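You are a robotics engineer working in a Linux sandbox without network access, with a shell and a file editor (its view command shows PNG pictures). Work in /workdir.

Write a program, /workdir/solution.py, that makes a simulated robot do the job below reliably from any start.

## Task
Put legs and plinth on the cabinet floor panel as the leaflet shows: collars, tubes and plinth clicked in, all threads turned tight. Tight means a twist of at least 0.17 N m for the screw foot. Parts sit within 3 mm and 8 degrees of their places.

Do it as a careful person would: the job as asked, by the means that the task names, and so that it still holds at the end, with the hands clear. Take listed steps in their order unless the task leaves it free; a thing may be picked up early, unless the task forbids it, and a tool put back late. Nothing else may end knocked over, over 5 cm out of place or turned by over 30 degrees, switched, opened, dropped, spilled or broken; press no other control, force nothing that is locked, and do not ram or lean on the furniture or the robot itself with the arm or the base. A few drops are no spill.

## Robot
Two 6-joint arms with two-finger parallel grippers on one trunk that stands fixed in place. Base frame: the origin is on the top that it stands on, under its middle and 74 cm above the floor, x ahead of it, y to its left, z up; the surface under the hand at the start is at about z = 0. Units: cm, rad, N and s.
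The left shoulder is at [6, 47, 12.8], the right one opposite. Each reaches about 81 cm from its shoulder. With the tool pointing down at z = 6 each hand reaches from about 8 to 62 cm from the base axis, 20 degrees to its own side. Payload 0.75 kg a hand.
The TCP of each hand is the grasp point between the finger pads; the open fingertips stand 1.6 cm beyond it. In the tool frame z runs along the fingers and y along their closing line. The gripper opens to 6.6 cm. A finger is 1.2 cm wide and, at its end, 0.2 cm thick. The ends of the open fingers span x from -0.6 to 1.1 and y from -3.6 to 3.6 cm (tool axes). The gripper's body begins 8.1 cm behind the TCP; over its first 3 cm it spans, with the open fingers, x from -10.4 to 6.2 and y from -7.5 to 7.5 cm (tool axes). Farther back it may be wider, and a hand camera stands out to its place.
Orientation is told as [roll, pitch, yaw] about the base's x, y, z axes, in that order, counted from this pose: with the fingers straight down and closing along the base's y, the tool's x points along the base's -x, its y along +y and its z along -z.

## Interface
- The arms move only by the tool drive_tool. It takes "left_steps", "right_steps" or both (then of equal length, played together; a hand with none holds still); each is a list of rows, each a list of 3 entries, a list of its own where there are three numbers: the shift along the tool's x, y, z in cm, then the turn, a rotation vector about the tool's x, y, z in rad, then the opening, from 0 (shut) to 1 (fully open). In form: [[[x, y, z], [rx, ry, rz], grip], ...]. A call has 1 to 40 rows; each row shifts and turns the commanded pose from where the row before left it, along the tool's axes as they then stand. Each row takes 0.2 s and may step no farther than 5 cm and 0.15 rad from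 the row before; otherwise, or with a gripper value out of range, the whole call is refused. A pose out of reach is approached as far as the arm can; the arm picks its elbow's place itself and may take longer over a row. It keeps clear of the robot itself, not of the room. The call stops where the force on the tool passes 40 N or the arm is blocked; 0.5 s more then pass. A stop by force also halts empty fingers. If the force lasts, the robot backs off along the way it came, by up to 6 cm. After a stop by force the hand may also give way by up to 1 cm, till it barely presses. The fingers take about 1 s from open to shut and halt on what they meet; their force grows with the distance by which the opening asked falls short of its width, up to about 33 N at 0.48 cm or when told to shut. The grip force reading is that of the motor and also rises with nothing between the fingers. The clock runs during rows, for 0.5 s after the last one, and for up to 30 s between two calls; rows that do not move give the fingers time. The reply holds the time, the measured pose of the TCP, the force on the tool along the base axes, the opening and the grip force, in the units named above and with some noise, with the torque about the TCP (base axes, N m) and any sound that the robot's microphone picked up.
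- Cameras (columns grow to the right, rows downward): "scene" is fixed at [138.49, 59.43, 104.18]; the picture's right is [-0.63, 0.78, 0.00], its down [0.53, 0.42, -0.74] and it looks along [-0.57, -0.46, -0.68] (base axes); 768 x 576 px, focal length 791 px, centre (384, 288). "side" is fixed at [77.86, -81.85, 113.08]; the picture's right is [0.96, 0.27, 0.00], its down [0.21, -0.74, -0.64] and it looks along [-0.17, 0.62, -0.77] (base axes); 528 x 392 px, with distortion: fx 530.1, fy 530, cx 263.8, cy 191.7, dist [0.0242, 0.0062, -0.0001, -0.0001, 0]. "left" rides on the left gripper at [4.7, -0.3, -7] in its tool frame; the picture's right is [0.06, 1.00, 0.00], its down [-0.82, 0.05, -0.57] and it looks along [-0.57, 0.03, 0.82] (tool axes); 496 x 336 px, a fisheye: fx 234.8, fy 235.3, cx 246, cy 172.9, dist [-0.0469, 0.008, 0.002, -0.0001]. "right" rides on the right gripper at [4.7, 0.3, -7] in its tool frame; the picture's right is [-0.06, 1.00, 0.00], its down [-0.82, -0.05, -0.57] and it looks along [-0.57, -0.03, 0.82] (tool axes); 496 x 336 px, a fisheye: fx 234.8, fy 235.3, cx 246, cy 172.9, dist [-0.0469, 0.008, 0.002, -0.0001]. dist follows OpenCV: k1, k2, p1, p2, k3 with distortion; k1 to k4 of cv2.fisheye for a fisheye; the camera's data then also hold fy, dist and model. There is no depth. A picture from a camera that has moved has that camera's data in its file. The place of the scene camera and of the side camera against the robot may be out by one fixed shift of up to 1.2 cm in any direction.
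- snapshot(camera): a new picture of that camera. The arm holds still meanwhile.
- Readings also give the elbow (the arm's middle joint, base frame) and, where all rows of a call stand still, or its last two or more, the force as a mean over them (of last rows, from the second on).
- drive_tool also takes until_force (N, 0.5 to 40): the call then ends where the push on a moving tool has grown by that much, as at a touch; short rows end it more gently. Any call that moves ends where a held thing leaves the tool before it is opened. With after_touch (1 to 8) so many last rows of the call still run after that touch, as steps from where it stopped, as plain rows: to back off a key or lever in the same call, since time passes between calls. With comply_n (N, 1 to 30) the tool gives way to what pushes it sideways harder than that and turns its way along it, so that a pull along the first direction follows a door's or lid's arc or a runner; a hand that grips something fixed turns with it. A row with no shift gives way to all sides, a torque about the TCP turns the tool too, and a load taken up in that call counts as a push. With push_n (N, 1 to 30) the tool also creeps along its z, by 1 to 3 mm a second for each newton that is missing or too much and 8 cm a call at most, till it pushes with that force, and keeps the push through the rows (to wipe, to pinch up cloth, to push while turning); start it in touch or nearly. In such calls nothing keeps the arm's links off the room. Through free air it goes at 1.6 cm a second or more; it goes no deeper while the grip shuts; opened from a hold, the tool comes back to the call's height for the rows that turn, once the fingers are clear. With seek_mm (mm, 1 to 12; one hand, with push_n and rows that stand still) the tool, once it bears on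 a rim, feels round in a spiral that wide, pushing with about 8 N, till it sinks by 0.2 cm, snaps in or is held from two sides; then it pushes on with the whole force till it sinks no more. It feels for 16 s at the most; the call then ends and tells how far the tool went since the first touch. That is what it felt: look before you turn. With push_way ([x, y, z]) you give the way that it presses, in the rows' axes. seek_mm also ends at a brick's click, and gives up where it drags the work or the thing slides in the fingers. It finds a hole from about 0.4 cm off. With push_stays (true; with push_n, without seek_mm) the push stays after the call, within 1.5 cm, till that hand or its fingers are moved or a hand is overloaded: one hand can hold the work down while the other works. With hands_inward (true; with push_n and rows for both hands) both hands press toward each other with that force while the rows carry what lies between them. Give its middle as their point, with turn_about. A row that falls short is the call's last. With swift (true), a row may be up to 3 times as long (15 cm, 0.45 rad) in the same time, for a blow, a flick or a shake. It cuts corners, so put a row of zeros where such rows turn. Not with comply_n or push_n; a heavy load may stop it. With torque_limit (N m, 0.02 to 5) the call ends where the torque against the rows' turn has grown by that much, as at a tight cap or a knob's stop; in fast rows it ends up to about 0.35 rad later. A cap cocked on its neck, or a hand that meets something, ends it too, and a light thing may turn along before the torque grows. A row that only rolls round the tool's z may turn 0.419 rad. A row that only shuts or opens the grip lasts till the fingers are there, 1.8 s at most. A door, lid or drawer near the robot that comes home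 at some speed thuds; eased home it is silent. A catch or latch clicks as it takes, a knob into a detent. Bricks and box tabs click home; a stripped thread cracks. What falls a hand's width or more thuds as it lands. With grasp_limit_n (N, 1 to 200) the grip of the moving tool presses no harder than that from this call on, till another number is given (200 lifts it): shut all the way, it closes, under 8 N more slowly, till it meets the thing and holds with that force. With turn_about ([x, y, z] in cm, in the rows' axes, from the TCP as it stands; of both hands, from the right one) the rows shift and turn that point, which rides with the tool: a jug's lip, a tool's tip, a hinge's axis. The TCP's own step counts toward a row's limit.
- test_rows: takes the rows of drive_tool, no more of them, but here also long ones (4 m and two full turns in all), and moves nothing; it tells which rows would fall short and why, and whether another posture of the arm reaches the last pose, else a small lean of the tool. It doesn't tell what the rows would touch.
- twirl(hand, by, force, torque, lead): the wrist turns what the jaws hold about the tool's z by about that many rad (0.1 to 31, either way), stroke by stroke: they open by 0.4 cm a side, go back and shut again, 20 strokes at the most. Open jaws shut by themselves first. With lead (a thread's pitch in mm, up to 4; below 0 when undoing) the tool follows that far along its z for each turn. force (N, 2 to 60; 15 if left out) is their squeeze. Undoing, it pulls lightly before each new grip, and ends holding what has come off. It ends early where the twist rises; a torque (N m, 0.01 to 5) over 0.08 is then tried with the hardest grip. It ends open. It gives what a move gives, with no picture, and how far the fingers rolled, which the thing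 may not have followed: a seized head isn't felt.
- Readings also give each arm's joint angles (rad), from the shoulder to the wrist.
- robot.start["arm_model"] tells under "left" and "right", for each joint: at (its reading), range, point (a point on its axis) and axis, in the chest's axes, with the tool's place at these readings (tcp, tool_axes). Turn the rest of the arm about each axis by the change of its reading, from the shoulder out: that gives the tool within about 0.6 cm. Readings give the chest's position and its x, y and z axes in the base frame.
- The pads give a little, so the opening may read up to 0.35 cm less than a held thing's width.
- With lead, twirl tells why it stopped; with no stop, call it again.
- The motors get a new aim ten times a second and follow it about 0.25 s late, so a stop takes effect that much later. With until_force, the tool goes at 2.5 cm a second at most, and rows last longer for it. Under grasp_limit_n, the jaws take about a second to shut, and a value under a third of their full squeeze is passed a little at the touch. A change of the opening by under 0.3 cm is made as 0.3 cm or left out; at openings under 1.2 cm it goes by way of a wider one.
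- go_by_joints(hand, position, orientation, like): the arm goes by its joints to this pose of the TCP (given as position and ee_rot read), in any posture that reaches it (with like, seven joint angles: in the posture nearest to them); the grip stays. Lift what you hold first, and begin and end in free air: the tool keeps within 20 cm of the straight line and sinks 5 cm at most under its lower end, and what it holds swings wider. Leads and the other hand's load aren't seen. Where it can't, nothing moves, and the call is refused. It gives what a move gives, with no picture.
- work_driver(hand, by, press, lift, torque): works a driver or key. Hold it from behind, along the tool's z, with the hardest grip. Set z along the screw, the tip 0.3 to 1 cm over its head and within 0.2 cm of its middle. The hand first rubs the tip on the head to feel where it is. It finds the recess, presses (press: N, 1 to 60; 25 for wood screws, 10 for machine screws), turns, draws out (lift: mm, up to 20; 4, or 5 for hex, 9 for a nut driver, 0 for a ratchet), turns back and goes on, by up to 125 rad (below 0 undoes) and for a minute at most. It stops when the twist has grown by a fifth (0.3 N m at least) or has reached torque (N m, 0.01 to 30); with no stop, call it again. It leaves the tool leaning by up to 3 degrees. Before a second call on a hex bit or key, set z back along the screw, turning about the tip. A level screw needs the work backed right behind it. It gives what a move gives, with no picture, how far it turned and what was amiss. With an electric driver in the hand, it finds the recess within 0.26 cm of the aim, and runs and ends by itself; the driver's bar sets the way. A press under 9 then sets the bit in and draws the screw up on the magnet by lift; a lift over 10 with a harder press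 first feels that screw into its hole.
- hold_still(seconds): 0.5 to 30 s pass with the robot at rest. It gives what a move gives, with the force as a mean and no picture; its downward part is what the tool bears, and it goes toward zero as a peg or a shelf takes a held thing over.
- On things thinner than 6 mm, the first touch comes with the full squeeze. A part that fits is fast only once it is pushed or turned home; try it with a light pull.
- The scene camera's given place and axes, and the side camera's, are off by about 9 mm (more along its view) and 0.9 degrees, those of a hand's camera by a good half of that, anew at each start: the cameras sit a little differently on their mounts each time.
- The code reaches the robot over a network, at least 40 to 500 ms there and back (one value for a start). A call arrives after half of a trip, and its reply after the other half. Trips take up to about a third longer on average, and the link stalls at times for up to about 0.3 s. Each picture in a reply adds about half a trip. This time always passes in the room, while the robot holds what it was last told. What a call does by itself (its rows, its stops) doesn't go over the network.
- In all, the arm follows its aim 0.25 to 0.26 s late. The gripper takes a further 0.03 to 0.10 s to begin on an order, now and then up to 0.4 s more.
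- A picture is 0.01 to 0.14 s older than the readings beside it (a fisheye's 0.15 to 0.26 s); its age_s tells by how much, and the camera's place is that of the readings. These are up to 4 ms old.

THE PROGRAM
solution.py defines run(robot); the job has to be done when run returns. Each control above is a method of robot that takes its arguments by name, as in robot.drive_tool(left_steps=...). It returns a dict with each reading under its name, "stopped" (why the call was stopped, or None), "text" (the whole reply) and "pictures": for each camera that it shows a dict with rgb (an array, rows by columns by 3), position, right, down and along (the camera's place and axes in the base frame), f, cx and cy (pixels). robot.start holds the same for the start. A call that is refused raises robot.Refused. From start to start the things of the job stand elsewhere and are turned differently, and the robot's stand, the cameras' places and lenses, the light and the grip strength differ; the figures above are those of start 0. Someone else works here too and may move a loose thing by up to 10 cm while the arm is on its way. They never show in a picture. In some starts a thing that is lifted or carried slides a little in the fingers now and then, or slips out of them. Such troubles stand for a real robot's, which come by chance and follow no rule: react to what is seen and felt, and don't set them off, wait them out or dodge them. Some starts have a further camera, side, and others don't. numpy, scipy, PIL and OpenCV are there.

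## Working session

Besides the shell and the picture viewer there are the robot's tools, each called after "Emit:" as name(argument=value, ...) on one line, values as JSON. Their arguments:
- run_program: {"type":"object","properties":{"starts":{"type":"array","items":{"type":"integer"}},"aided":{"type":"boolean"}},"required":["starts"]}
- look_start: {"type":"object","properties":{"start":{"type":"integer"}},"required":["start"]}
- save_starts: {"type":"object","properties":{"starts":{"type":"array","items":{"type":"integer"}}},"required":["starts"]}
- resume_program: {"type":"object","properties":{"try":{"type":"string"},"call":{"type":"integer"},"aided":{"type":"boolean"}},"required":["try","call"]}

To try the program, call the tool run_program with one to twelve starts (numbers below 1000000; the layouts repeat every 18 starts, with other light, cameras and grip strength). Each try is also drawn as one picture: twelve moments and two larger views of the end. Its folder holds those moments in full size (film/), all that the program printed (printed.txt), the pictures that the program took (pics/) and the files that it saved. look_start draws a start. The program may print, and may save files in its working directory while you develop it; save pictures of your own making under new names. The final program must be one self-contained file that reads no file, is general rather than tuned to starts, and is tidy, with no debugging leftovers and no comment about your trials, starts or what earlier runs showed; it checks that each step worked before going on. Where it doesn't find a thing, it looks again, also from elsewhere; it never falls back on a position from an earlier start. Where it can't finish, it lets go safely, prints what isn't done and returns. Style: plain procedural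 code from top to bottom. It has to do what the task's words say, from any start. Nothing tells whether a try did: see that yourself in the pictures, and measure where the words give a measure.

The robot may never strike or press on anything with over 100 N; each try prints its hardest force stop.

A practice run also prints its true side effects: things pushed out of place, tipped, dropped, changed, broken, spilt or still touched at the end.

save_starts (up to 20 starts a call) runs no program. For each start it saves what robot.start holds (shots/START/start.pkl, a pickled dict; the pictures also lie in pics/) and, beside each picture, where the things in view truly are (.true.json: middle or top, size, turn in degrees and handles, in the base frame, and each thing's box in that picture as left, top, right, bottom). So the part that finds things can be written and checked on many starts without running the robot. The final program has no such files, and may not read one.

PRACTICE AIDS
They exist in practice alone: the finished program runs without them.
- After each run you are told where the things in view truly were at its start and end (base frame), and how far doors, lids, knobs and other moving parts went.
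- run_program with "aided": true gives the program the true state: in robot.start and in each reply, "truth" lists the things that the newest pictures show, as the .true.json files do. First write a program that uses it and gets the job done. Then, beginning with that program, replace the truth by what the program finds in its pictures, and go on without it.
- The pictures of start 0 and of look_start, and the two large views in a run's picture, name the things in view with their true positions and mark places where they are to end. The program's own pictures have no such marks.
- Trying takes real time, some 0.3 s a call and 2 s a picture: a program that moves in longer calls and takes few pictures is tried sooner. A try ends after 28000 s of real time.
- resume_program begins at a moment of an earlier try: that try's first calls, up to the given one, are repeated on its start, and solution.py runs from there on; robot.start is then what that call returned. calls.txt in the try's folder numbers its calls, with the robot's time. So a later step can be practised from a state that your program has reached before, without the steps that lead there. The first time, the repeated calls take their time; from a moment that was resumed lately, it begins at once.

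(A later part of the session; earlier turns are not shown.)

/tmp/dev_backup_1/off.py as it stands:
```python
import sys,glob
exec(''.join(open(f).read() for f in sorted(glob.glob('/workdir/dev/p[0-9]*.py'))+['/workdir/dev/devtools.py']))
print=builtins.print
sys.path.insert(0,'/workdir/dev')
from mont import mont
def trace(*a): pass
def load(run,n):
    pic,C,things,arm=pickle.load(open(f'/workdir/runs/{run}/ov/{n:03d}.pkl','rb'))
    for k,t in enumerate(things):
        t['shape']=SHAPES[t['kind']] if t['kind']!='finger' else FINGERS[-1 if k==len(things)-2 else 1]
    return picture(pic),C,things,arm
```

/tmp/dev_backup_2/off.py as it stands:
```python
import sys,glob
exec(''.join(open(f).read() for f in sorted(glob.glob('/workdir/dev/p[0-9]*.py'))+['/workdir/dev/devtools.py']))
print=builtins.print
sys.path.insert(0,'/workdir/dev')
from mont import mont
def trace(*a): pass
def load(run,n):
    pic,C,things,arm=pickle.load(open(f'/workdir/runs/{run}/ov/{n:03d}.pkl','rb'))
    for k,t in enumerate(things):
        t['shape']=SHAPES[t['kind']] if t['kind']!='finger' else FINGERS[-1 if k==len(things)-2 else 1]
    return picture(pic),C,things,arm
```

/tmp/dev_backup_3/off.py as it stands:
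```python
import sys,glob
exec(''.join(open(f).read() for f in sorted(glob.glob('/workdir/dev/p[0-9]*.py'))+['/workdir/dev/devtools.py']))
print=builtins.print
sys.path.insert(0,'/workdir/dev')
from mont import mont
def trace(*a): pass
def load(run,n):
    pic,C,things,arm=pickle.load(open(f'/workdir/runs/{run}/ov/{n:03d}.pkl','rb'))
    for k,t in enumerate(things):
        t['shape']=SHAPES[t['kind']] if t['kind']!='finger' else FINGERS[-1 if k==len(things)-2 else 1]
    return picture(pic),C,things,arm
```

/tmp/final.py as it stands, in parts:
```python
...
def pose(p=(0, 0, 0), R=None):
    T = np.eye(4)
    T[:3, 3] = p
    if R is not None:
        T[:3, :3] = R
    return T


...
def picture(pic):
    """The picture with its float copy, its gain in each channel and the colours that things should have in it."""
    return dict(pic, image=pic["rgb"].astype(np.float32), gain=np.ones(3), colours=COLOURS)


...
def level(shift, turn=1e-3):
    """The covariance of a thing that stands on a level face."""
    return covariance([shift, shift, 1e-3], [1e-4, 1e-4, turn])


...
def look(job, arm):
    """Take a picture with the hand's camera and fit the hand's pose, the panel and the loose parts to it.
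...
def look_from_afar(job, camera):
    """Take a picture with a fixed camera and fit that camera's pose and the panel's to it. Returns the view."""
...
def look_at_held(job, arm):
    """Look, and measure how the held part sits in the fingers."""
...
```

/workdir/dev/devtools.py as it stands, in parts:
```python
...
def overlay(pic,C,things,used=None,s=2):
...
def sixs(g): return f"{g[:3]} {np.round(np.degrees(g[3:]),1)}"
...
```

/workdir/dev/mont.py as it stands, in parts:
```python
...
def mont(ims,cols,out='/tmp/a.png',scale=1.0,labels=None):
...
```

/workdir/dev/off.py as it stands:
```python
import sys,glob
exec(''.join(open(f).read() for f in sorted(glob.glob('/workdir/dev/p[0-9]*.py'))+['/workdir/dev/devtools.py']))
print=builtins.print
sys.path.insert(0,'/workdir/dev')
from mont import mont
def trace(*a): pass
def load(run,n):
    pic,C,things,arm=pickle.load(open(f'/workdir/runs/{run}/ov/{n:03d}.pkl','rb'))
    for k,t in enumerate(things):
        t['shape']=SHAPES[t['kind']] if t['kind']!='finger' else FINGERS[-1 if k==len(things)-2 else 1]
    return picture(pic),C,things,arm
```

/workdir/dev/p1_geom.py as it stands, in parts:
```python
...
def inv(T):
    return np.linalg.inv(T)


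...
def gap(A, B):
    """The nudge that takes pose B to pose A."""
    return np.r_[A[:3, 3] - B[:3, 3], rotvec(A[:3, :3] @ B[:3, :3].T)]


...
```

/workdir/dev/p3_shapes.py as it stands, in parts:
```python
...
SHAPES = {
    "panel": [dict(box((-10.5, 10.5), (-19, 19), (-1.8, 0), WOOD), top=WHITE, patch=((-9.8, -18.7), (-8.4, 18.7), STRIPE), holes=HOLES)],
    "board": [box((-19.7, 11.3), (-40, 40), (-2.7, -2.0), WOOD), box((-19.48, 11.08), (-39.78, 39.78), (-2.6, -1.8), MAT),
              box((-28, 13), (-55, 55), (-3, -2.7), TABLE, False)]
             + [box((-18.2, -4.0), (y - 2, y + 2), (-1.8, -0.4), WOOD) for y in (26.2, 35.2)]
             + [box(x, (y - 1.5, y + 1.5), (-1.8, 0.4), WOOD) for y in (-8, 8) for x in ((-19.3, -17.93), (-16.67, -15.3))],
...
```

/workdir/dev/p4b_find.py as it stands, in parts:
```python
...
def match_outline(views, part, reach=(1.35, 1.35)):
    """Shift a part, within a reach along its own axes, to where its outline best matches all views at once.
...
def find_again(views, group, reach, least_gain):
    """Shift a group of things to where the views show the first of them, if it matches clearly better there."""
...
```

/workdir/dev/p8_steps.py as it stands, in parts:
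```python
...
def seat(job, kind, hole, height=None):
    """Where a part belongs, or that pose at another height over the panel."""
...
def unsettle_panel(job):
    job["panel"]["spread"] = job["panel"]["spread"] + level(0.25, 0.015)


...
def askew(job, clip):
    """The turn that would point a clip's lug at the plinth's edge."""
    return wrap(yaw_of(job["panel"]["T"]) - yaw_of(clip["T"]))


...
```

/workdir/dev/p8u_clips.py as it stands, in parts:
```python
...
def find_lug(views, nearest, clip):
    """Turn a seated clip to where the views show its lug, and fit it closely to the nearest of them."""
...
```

Emit:
resume_program(try="035_start3606", call=966, aided=true)

```text
start 3606: the program ran to its end; ended at 2396 s after 8 calls; force stops 2, the hardest at 40 N; side effects: plinth board is still touched; picture: runs/037_start3606/film.png
truly, at the start (base frame, cm): plinth clip middle [63.5, 31.7, 1.7], turned 90.0 degrees; plinth clip middle [63.5, 40.7, 1.7], turned 90.0 degrees; leg collar middle [66.7, -20.5, 2.6], turned 90.0 degrees; leg tube middle [66.7, -29.5, 5.0], turned 90.0 degrees; screw foot middle [52.5, 31.7, 3.0], turned 90.0 degrees; leg collar middle [58.9, -29.5, 2.6], turned 90.0 degrees; leg tube middle [58.9, -20.5, 5.0], turned 90.0 degrees; screw foot middle [43.8, 31.7, 3.0], turned 90.0 degrees; leg collar middle [51.1, -20.5, 2.6], turned 90.0 degrees; leg tube middle [51.1, -29.5, 5.0], turned 90.0 degrees; screw foot middle [52.5, 40.7, 3.0], turned 90.0 degrees; leg collar middle [43.3, -29.5, 2.6], turned 90.0 degrees; leg tube middle [43.3, -20.5, 5.0], turned 90.0 degrees; screw foot middle [43.8, 40.7, 3.0], turned 90.0 degrees; plinth middle [42.9, 5.5, 5.5], turned 90.0 degrees; leg leaflet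 middle [17.9, 5.1, 13.3], turned 88.0 degrees
truly, at the end (base frame, cm): plinth clip middle [53.8, 19.0, 5.9], turned 80.0 degrees; plinth clip middle [53.8, -8.0, 5.9], turned 80.0 degrees; leg collar middle [54.9, 18.8, 3.4], turned 134.0 degrees; leg tube middle [64.4, 18.8, 7.2], turned 167.0 degrees; screw foot middle [64.3, -8.2, 10.6], turned 12.0 degrees; leg collar middle [64.3, -8.2, 3.4], turned 127.0 degrees; leg tube middle [64.3, -8.2, 7.2], turned 74.0 degrees; screw foot middle [54.9, 18.8, 10.6], turned 38.0 degrees; leg collar middle [54.8, -8.2, 3.4], turned 97.0 degrees; leg tube middle [54.8, -8.2, 7.2], turned 104.0 degrees; screw foot middle [64.4, 18.8, 10.6], turned 54.0 degrees; leg collar middle [64.4, 18.8, 3.4], turned 116.0 degrees; leg tube middle [54.9, 18.8, 7.2], turned 150.0 degrees; screw foot middle [54.8, -8.2, 10.6], turned 78.0 degrees; plinth middle [50.2, 6.0, 7.3], turned 90.0 degrees; grey kit board middle [55.1, 5.5, 1.6], turned 90.0 degrees
```

```bash
cd /workdir; cut -c1-330 runs/037_start3606/log.txt; ls runs/037_start3606/pics | tail
```

```text
start t 2389.1 F [-8.0, 5.2, 27.8] mean [-7.81, 5.22, 27.87] M [-0.82, -0.23, -0.32] w 1.16 q [ 652.2  716.2  943.8  376.8 1214.  -952.5] stop None []
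   TRUTH plinth clip [53.8, 19.0, 5.9] yaw 80.0 tilt 0
   TRUTH plinth clip [53.8, -8.0, 5.9] yaw 80.0 tilt 0
   TRUTH plinth [50.2, 6.0, 7.3] yaw 90.0 tilt 0
still t 2392.4 F [-6.7, 3.4, 28.5] mean [-6.59, 3.48, 27.99] M [-0.8, -0.17, -0.26] w 1.16 q [ 652.7  717.2  941.4  374.8 1216.3 -950.8] stop None []
shoulder t 2393.9 F [9.3, -8.9, 35.5] mean [10.51, -8.89, 35.67] M [-0.11, 0.24, -0.51] w 1.16 q [ 652.8  716.3  943.1  374.3 1214.8 -949. ] stop None []
  drive t 2395.2 [49.23  7.18 11.34] F [-9.6, 7.4, -5.2] w 1.16 stopped in row 3 (left hand): the force on the tool passed its limit at 40 N (the readings []
shoulder t 2395.2 F [-9.6, 7.4, -5.2] mean [11.61, -9.16, 36.67] M [-0.33, -0.2, 0.04] w 1.16 q [ 653.3  716.   943.3  374.1 1214.7 -950.2] stop stopped in row 3 (left hand): the force on the tool passed its limit at 40 N (the readings are from after the stop); the commanded pose is now the measured one []
   TRUTH plinth clip [53.8, 19.0, 5.9] yaw 80.0 tilt 0
   TRUTH plinth clip [53.8, -8.0, 5.9] yaw 80.0 tilt 0
   TRUTH plinth [50.2, 6.0, 7.3] yaw 90.0 tilt 0
1037_scene.json
1037_scene.png
1038_scene.json
1038_scene.png
1039_left.json
1039_left.png
1040_right.json
1040_right.png
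1044_scene.json
1044_scene.png
```

```bash
cd /workdir; ls runs/035_start3606/pics | grep png | sort -n | awk -F_ '$1>975 && $1<1080' | tr '\n' ' '; cat runs/035_start3606/pics/1058_left.json | head -c 900; echo; sed -n 915,950p runs/035_start3606/calls.txt | awk '{printf "%s:%s:%s ", $1,$2,substr($4,1,2)}'; grep -n -B12 "CARRY.*plinth" runs/036_start3606/log.txt | cut -c1-160
```

```text
979_left.png 983_left.png 986_left.png 991_scene.png 992_scene.png 995_left.png 999_right.png 1003_left.png 1005_left.png 1007_left.png 1013_left.png 1014_scene.png 1038_left.png 1058_left.png 1076_left.png {"position": [48.65, 12.8, 18.45], "right": [0.9963, 0.0812, -0.0272], "down": [0.0622, -0.4668, 0.8821], "along": [0.0589, -0.8806, -0.4701], "f": 234.8, "cx": 246.0, "cy": 172.9, "fy": 235.3, "dist": [-0.0469, 0.008, 0.002, -0.0001], "model": "fisheye", "age_s": 0.184}
915:2283.7:sn 916:2288.2:dr 917:2292.1:dr 918:2292.4:sn 919:2297.6:dr 920:2302.2:dr 921:2302.5:sn 922:2307.8:dr 923:2312.6:dr 924:2314.8:dr 925:2318.0:dr 926:2318.2:sn 927:2319.6:sn 928:2321.6:go 929:2325.8:dr 930:2326.1:sn 931:2330.6:dr 932:2331.6:go 933:2335.9:dr 934:2336.1:sn 935:2343.3:dr 936:2344.3:go 937:2348.3:dr 938:2348.6:sn 939:2350.8:dr 940:2351.0:sn 941:2353.2:dr 942:2353.5:sn 943:2355.2:dr 944:2356.3:dr 945:2357.7:dr 946:2359.9:dr 947:2361.9:dr 948:2362.2:sn 949:2362.9:sn 950:2365.2:dr 992-  measured -0.016 [25.39 17.67]
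993-The foot 3 is down and tight, at a twist of 0.42 N m or more.
994-CHECKPOINT before_plinth0 t 2243.4
995-  look #241 t=2240.4 seen [577. 503.] change [-0.31 -0.42 -1.64] [-0.1 -0.5 -0.4] gain 1.37
996-  look #242 t=2250.3 seen [726. 639.] change [-0.03 -0.02  0.02] [ 0.1 -0.   0. ] gain 0.89
997-  look #243 t=2260.5 seen [727. 620.] change [-0.05 -0.05 -0.08] [-0.1  0.1  0.1] gain 1.30
998-  lug 0 0 0.58 0.58
999-  refit #244 t=2260.5 seen [166. 130.] change [-0.01  0.01  0.02] [-0.  -0.  -0.8] gain 0.89
1000-  lug 2 0 0.48 0.48
1001-  refit #245 t=2260.5 seen [127.  84.] change [ 0.02 -0.    0.06] [0.  0.  0.3] gain 1.30
1002-  askew [(0, np.float64(0.7)), (2, np.float64(-0.6))]
1003-  again? plinth -0.0 [0. 0. 0.]
1004:CARRY t=2260.5 left plinth [44.14  7.18  3.6 ] -> [51.58  7.12  5.42] {'cost': 0.92, 'tilt': 0.5, 'from': 4.71, 'to': 4.71}
```

```bash
cd /workdir/dev; cat > t38.py <<'E'
from off import *
import off,json
from PIL import Image
D='/workdir/runs/035_start3606/pics/'
def rd(name):
    p=json.load(open(D+name+'.json')); p['rgb']=np.array(Image.open(D+name+'.png').convert('RGB')); return picture(p)
Q=[]
off.snapshot=lambda job,cam: rd(Q.pop(0))
ims=[]
def trace(what,arm,*a):
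    if what in('look','refit'):
        pic,C,things,seen,g=a; print('   ',what,seen.sum(0).round(),sixs(g),'plinth seen',seen[2].round()); ims.append(overlay(pic,C,things))
    elif what in('lug','again?'): print('   ',what,*a)
off.trace=trace
job=pickle.load(open('/workdir/runs/036_start3606/cp_before_plinth0.pkl','rb'))
for t in job['things']: t['shape']=SHAPES[t['kind']]
L,R=job['arms']['left'],job['arms']['right']; pl=job['plinth']; B=job['board']['T']
def rel(s): print(s,'panel',(inv(B)@job['panel']['T'])[:2,3],'plinth',(inv(B)@pl['T'])[:3,3],np.sqrt(np.diag(pl['spread']))[:2])
rel('0')
job['panel']['spread']=level(1,.04); Q.append('992_scene'); v=[look_from_afar(job,'scene')]; rel('scene')
for a,n in((L,'995_left'),(R,'999_right')): unsettle_panel(job); Q.append(n); v.append(look(job,a)); rel(n)
for c in [t for t in job['things'] if t['kind']=='clip']:
    find_lug(v,v[1 if c['hole']==2 else 2],c); print(np.degrees(askew(job,c)))
find_again(v,[pl],(0.45,10.5),0.04)
for n in('1003_left','1005_left','1007_left'):
    L['width']=2.96; Q.append(n); look(job,L); rel(n)
cp=pickle.load(open('/workdir/runs/036_start3606/cp_plinth0_0.pkl','rb'))['arms']['left']
L['width']=1.16; L['held']=pl; pl['held']=True; L['in_hand']=L['as_taken']=cp['as_taken']
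Q+=['1013_left','1014_scene']; look_at_held(job,L); rel('held')
print('in hand',L['in_hand'][:3,3],cp['in_hand'][:3,3], 'gap to seat',gap(pl['T'],seat(job,'plinth',0)))
def crop(im): return cv2.resize(im[500:900,650:1150],None,fx=2,fy=2,interpolation=cv2.INTER_NEAREST)
a=crop(ims[-1])
Q+=['1117_left','1118_scene']; unsettle_panel(job); look_at_held(job,L); rel('held')
print('in hand',L['in_hand'][:3,3],cp['in_hand'][:3,3], 'gap to seat',gap(pl['T'],seat(job,'plinth',0)))
mont([a,crop(ims[-1])],2)
E
python3 t38.py
```

```text
0 panel [-0.82  0.05] plinth [-15.13  -0.3    0.9 ] [0.2  0.36]
    look [579. 509.] [-0.26 -0.48 -1.69] [-0.1 -0.5 -0.4] plinth seen [66. 56.]
scene panel [-0.98 -0.21] plinth [-15.13  -0.3    0.9 ] [0.2  0.36]
    look [688. 590.] [-0.07  0.01 -0.02] [-0.   0.1 -0. ] plinth seen [65. 58.]
995_left panel [-1.   -0.11] plinth [-15.17  -0.7    0.9 ] [0.08 0.1 ]
    look [733. 624.] [-0.03  0.    0.06] [0.  0.  0.1] plinth seen [64. 43.]
999_right panel [-0.94 -0.28] plinth [-15.12  -0.69   0.9 ] [0.05 0.11]
    lug 0 0 0.55 0.55
    refit [168. 133.] [-0.01  0.   -0.02] [-0.  -0.  -1.9] plinth seen [0. 0.]
1.8248770133573735
    lug 2 355 0.46 0.34
    refit [127.  72.] [-0.01  0.03 -0.15] [-0.   0.   3.9] plinth seen [0. 0.]
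0.8038743913067989
    again? plinth 0.078 [0.01 0.75 0.  ]
    look [339. 274.] [ 0.06 -0.06 -0.  ] [-0.   0.1 -0.1] plinth seen [95. 72.]
1003_left panel [-0.96 -0.24] plinth [-15.11   0.06   0.9 ] [0.04 0.11]
    look [280. 205.] [ 0.02 -0.    0.  ] [-0.   0.1 -0. ] plinth seen [86. 51.]
1005_left panel [-0.96 -0.23] plinth [-15.1    0.06   0.9 ] [0.04 0.11]
    look [193. 127.] [-0.    0.01  0.01] [-0.   0.1  0. ] plinth seen [45. 16.]
1007_left panel [-0.97 -0.23] plinth [-15.11   0.06   0.9 ] [0.04 0.12]
    look [134. 104.] [ 0.01  0.   -0.01] [0. 0. 0.] plinth seen [0. 0.]
    refit [27.  0.] [0. 0. 0.] [ 0.  0. -0.] plinth seen [27.  0.]
    look [475. 401.] [-0.19 -0.56 -1.53] [-0.  -0.5 -0.4] plinth seen [0. 0.]
    refit [58. 42.] [-0.01  0.02  0.12] [ 0.3 -0.  -0. ] plinth seen [58. 42.]
held panel [-0.97 -0.23] plinth [-7.95  0.08  6.48] [0.04 0.12]
in hand [2.79 2.19 5.22] [2.86 2.19 5.36] gap to seat [-0.09  0.25  3.77  0.01  0.01 -0.01]
    look [124.  99.] [0.01 0.   0.01] [-0. -0.  0.] plinth seen [0. 0.]
    refit [26.  1.] [0.01 0.18 0.07] [ 2.  -0.  -0.1] plinth seen [26.  1.]
    look [479. 392.] [-0.23 -0.58 -1.36] [ 0.  -0.5 -0.3] plinth seen [0. 0.]
    refit [77. 56.] [ 0.03 -0.28 -0.04] [-2.8  0.1 -0.3] plinth seen [77. 56.]
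held panel [-0.97 -0.19] plinth [-7.81 -0.09  5.87] [0.04 0.12]
in hand [2.73 2.24 5.36] [2.86 2.19 5.36] gap to seat [ 0.04  0.05  3.15 -0.02 -0.   -0.01]
```

View /tmp/a.png

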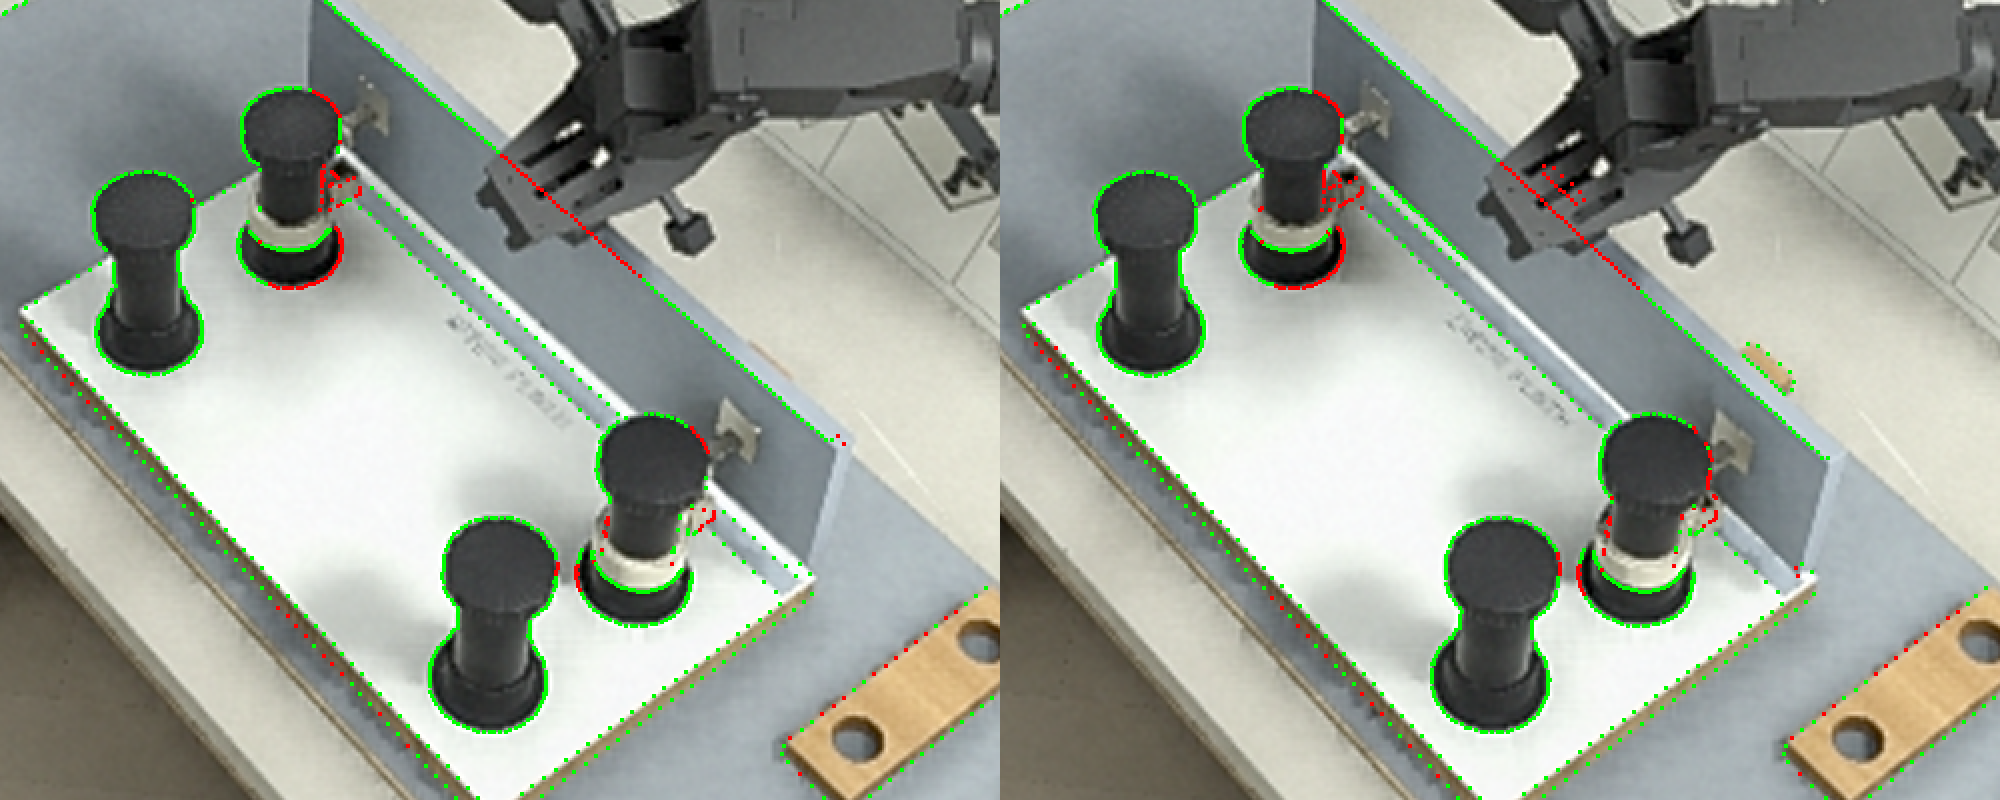

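```bash
cd /workdir/dev; cat > t39.py <<'E'
from off import *
import re,collections
H=collections.defaultdict(list)
for run in sorted(os.listdir('/workdir/runs')):
    f=f'/workdir/runs/{run}/log.txt'
    if not os.path.exists(f) or run<'025': continue
    kind=None; last=None; y=None
    for l in open(f):
        if l.startswith('CARRY'): kind=l.split()[3]
        m=re.match(r'  look #(\d+)',l)
        if m: last=int(m[1])
        if l.startswith('  took plinth') and y is None and os.path.exists(f'/workdir/runs/{run}/ov/{last:03d}.pkl'):
            th=load(run,last)[2]; y=(inv(th[1]['T'])@th[2]['T'])[1,3]; H['y'].append((run[:3]+'_'+run[9:],round(y,2)))
        if l.startswith('  pressed') and 'None' not in l:
            F=eval(re.findall(r'\[.*?\]',l)[-1]); H[kind,l.split()[1]].append(round(F[2]))
for k,v in H.items():
    print(k,len(v),' '.join(f'{a}:{b}' for a,b in v) if k=='y' else np.bincount(np.clip(v,0,44)//4))
E
python3 t39.py
```

```text
('collar', '1') 164 [ 2  0  6 20 44 49 32 10  1]
('tube', '1') 162 [ 0  0  0  6 35 57 46 15  3]
y 45 025_1000:0.21 025_1004:-0.07 025_1005:0.03 025_1009:-0.01 025_1011:-0.03 025_1012:0.04 025_1015:0.02 025_1016:0.05 031_2016:0.02 031_2018:0.12 031_2021:-0.07 031_2022:0.03 031_2025:0.13 031_2026:0.17 031_2027:-0.06 031_2028:0.08 031_2029:0.07 031_2032:0.13 031_2033:-0.0 032_1:-0.03 032_14:-3.9 032_2023:-4.05 032_3:0.15 032_4:-4.0 032_6:-0.04 032_8:0.04 033_0:-0.02 033_1:0.02 033_13:0.0 033_14:-0.03 033_19:0.02 033_3:-3.99 033_7:0.03 034_1:0.02 034_10:0.02 034_11:0.03 034_15:-0.03 034_16:-1.54 034_19:-0.76 034_21:-0.02 034_22:0.03 036_3600:0.03 036_3605:-0.05 036_3606:-0.04 036_3615:-0.03
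('plinth', '1') 36 [ 0  0  0  0  3  9 11 12  1]
('plinth', '0') 52 [ 0  0  0  0  0  0  2 12 20 15  3]
```

```bash
cd /workdir; for r in 034_start16 034_start19 032_start14 032_start2023 032_start4 033_start3; do echo "== $r"; grep -n -A200 "does not go into its seat" runs/$r/log.txt | grep -E "Setback|landed plinth|took plinth|Not done|fitted" | head -6 | cut -c1-140; done; echo; sed -n '/CARRY.*plinth/,$p' runs/036_start3600/log.txt | grep -v -E "look|shows" | cut -c1-150 | head -50
```

```text
== 034_start16
366:Setback: a clip does not go into its seat.
878:Setback: a plinth does not go into its seat.
886-  landed plinth [ 0.5  -0.06  1.93 -0.02 -0.01  0.01]
887-Setback: something lies where a plinth was to stand.
912-Setback: no hand can take a plinth to its place.
937-Setback: no hand can take a plinth to its place.
== 034_start19
762:Setback: a plinth does not go into its seat.
770-  landed plinth [ 0.21 -0.04  2.23 -0.02 -0.01  0.  ]
771-Setback: something lies where a plinth was to stand.
856-Setback: no hand can take a plinth to its place.
881-Setback: no hand can take a plinth to its place.
906-Setback: no hand can take a plinth to its place.
== 032_start14
1355:Setback: a plinth does not go into its seat.
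1362-  landed plinth [ 0.57 -0.14  2.22 -0.02 -0.01  0.01]
1384-  took plinth 1.15 [64.96 15.  ] [2.88 2.2  5.51]
1386-Setback: a plinth has slipped out of the left hand.
1400-Setback: a plinth is not where it was seen.
1414-Setback: a plinth is not where it was seen.
== 032_start2023
1282:Setback: a plinth does not go into its seat.
1289-  landed plinth [ 0.35 -0.11  2.28 -0.02 -0.02 -0.  ]
1290-Setback: something lies where a plinth was to stand.
1305-Setback: a plinth is not where it was seen.
1319-Setback: a plinth is not where it was seen.
1333-Setback: a plinth is not where it was seen.
== 032_start4
== 033_start3
873:Setback: a plinth does not go into its seat.
880-  landed plinth [ 0.31  0.07  1.95 -0.01 -0.01  0.01]
881-Setback: something lies where a plinth was to stand.
910-Setback: no hand can take a plinth to its place.
939-Setback: no hand can take a plinth to its place.
942-Not done: plinth.

CARRY t=2179.5 left plinth [45.6   7.09  3.59] -> [53.24  6.66  5.41] {'cost': 1.41, 'tilt': 0.5, 'from': 4.71, 'to': 4.71}
    trim [0.08 0.25 0.02] [0.1 0.  0.1]
    trim [ 0.07 -0.04  0.12] [-0.1 -0.   0.1]
  took plinth 1.15 [57.38 19.99] [2.47 2.2  5.3 ]
  refit #266 t=2198.2 seen [24.  0.] change [0. 0. 0.] [ 0. -0.  0.] gain 0.92
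  refit #268 t=2198.2 seen [79. 50.] change [0.01 0.2  0.14] [ 0.1 -0.   0. ] gain 1.39
CHECKPOINT plinth0_0 t 2201.5
    trim [-0.17 -0.34 -0.  ] [-0.8 -0.5 -0.2]
    trim [ 0.03 -0.01  0.  ] [ 0.  -0.8  0.1]
  landed plinth [-0.03 -0.08 -1.13  0.    0.02 -0.  ]
  lowered [-0.08 -0.01  0.08  0.   -0.   -0.  ]
  press [-0.05 -0.    0.1 ] [-2.2   1.17  7.42]
  press [-0.04  0.01  0.1 ] [-0.83 -0.03 10.05]
  press [-0.02  0.01  0.08] [-10.48   7.78   9.34]
  press [0.02 0.04 0.07] [ 13.69 -10.09  26.35]
  press [0.06 0.02 0.07] [-12.56   9.05  11.46]
  drive t 2215.7 [51.07  6.83 11.19] F [-2.2, 1.3, -1.2] w 1.15 stopped in row 4 (left hand): the force on the tool passed its limit at 40 N (the read
  pressed 0 [0.06 0.01 0.07] [13.8, -9.87, 27.96]
    trim [ 0.04 -0.32  0.  ] [-0.7 -0.5 -0.1]
    trim [ 0.03  0.04 -0.  ] [ 0.1 -0.2  0.4]
    trim [ 0.03 -0.15  0.  ] [-0.3 -0.5 -0.5]
    trim [-0.08  0.04 -0.  ] [-0.1 -0.3  0.3]
    trim [-0.02  0.11 -0.  ] [ 0.1 -0.4  0.2]
    trim [ 0.23 -0.05  0.  ] [-0.3 -1.1 -0.1]
  landed plinth [-0.05  0.14 -0.82  0.02  0.02  0.  ]
  lowered [-0.    0.14  0.26  0.    0.    0.  ]
  press [0.01 0.17 0.19] [-4.47  5.67  8.36]
  press [0.02 0.18 0.19] [-11.61   9.64   6.79]
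  press [0.01 0.2  0.18] [-7.7   6.53 15.77]
  drive t 2237.8 [50.97  7.07 11.2 ] F [15.2, -9.6, 29.2] w 1.15  ['heard: snap']
  pressed 1 [-0.03  0.27  0.08] [14.51, -8.94, 28.72]
  lug 0 110 0.19 0.18
  refit #273 t=2263.1 seen [108.  65.] change [ 0.   -0.    0.01] [-0.   0.  -0.8] gain 1.42
  lug 2 355 0.31 0.24
  refit #274 t=2263.1 seen [108.  64.] change [-0.03 -0.01 -0.01] [-0.  -0.   0.6] gain 1.36
  askew [(0, np.float64(0.7)), (2, np.float64(-1.2))]
The plinth has clicked in.
   TRUTH clip [54.6, 18.5, 5.9] y89; clip [53.8, -8.5, 5.9] y89; collar [55.6, 18.5, 3.4] y131; tube [65.1, 18.2, 7.2] y163; foot [55.6, 18.5, 10.6] y
Legs and plinth are fitted.
```

```bash
cd /workdir/dev; cat > t40.py <<'E'
from off import *
import re
for run in sorted(r for r in os.listdir('/workdir/runs') if r[:3] in ('033','034','036'))[int(sys.argv[1])::2]:
    L=open(f'/workdir/runs/{run}/log.txt').read()
    if 'again? plinth' not in L: continue
    L=L.split('again? plinth')[0]
    ns=[int(n) for n in re.findall(r'  look #(\d+)',L)][-3:]
    V=[load(run,n) for n in ns]
    things=V[-1][2][:-2]; panel=things[0]; B=things[1]['T']; pl=things[2]
    views=[(pic,C,[t for t in th if t['kind']!='plinth']) for pic,C,th,_ in V]
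    y0=(inv(B)@pl['T'])[1,3]; ys=np.arange(-1,1.01,.1); s=''
    for name,vs in (('all',views),('s',views[:1]),('h1',views[1:2]),('h2',views[2:])):
        sc=np.array([match_outline(vs,dict(pl,T=pl['T']@pose([0,y-y0,0])),(0.15,0)) for y in ys])
        s+=f" | {name} {ys[sc.argmax()]:4.1f} {sc.max():.2f} d.3={sc.max()-max(sc[max(sc.argmax()-3,0)],sc[min(sc.argmax()+3,20)]):.3f}"
    print(run[:3],run[9:].rjust(4),f"{y0:5.2f}",s)
E
(python3 t40.py 0 > /tmp/a.txt 2>&1 &) ; python3 t40.py 1 > /tmp/b.txt 2>&1; sleep 10; cat /tmp/a.txt /tmp/b.txt
```

```text
033    0 -0.04  | all -0.6 0.77 d.3=0.028 | s -0.3 0.78 d.3=0.033 | h1 -0.7 0.66 d.3=0.023 | h2 -1.0 0.00 d.3=0.000
033   13 -0.01  | all -1.0 0.00 d.3=0.000 | s -1.0 0.00 d.3=0.000 | h1 -1.0 0.00 d.3=0.000 | h2 -1.0 0.00 d.3=0.000
033   19 -0.05  | all -0.7 0.78 d.3=0.052 | s -0.6 0.76 d.3=0.037 | h1 -0.6 0.69 d.3=0.042 | h2 -1.0 0.00 d.3=0.000
033    4  0.02  | all  1.0 0.14 d.3=0.000 | s  1.0 0.14 d.3=0.000 | h1 -1.0 0.00 d.3=0.000 | h2 -1.0 0.00 d.3=0.000
034    1  0.03  | all -0.0 0.76 d.3=0.080 | s -0.4 0.53 d.3=0.001 | h1 -0.0 0.75 d.3=0.090 | h2 -0.6 0.67 d.3=0.011
034   11  0.03  | all  0.1 0.84 d.3=0.089 | s -0.0 0.76 d.3=0.018 | h1  0.1 0.75 d.3=0.075 | h2 -0.7 0.68 d.3=0.030
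034   16 -3.92  | all  0.1 0.72 d.3=0.056 | s  0.3 0.53 d.3=0.009 | h1  0.1 0.74 d.3=0.053 | h2 -0.5 0.71 d.3=0.029
034   21 -0.01  | all -0.0 0.84 d.3=0.084 | s -0.1 0.78 d.3=0.006 | h1 -0.6 0.66 d.3=0.086 | h2 -0.0 0.76 d.3=0.115
036 3600  0.03  | all  0.1 0.84 d.3=0.069 | s -0.1 0.80 d.3=0.002 | h1 -0.0 0.73 d.3=0.038 | h2 -0.6 0.71 d.3=0.064
036 3606 -0.04  | all -0.0 0.84 d.3=0.089 | s -0.0 0.75 d.3=0.001 | h1 -0.0 0.73 d.3=0.104 | h2 -0.8 0.69 d.3=0.023
033    1  0.03  | all -0.6 0.79 d.3=0.080 | s -0.4 0.72 d.3=0.000 | h1 -0.6 0.67 d.3=0.026 | h2 -1.0 0.00 d.3=0.000
033   14 -0.05  | all -0.0 0.54 d.3=0.069 | s  0.2 0.36 d.3=0.012 | h1 -0.6 0.66 d.3=0.009 | h2 -1.0 0.00 d.3=0.000
033    3 -0.05  | all -1.0 0.00 d.3=0.000 | s -1.0 0.00 d.3=0.000 | h1 -1.0 0.00 d.3=0.000 | h2 -1.0 0.00 d.3=0.000
033    7  0.03  | all -1.0 0.00 d.3=0.000 | s -1.0 0.00 d.3=0.000 | h1 -1.0 0.00 d.3=0.000 | h2 -1.0 0.00 d.3=0.000
034   10  0.02  | all -0.0 0.87 d.3=0.121 | s -0.2 0.78 d.3=0.000 | h1 -0.0 0.77 d.3=0.198 | h2  0.1 0.67 d.3=0.105
034   15 -0.02  | all -0.0 0.77 d.3=0.082 | s -0.2 0.61 d.3=0.008 | h1 -0.6 0.69 d.3=0.042 | h2 -0.0 0.74 d.3=0.129
034   19 -3.90  | all  0.1 0.73 d.3=0.034 | s -0.6 0.61 d.3=0.063 | h1 -0.0 0.75 d.3=0.048 | h2 -0.5 0.70 d.3=0.020
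034   22  0.03  | all  0.1 0.71 d.3=0.052 | s -0.1 0.53 d.3=0.000 | h1 -0.6 0.71 d.3=0.018 | h2  0.1 0.75 d.3=0.061
036 3605 -0.05  | all -0.0 0.83 d.3=0.099 | s -0.1 0.76 d.3=0.023 | h1 -0.0 0.74 d.3=0.131 | h2 -0.9 0.66 d.3=0.004
036 3615 -0.03  | all -0.0 0.79 d.3=0.076 | s  0.2 0.73 d.3=0.004 | h1 -0.0 0.71 d.3=0.072 | h2 -0.6 0.71 d.3=0.067
```

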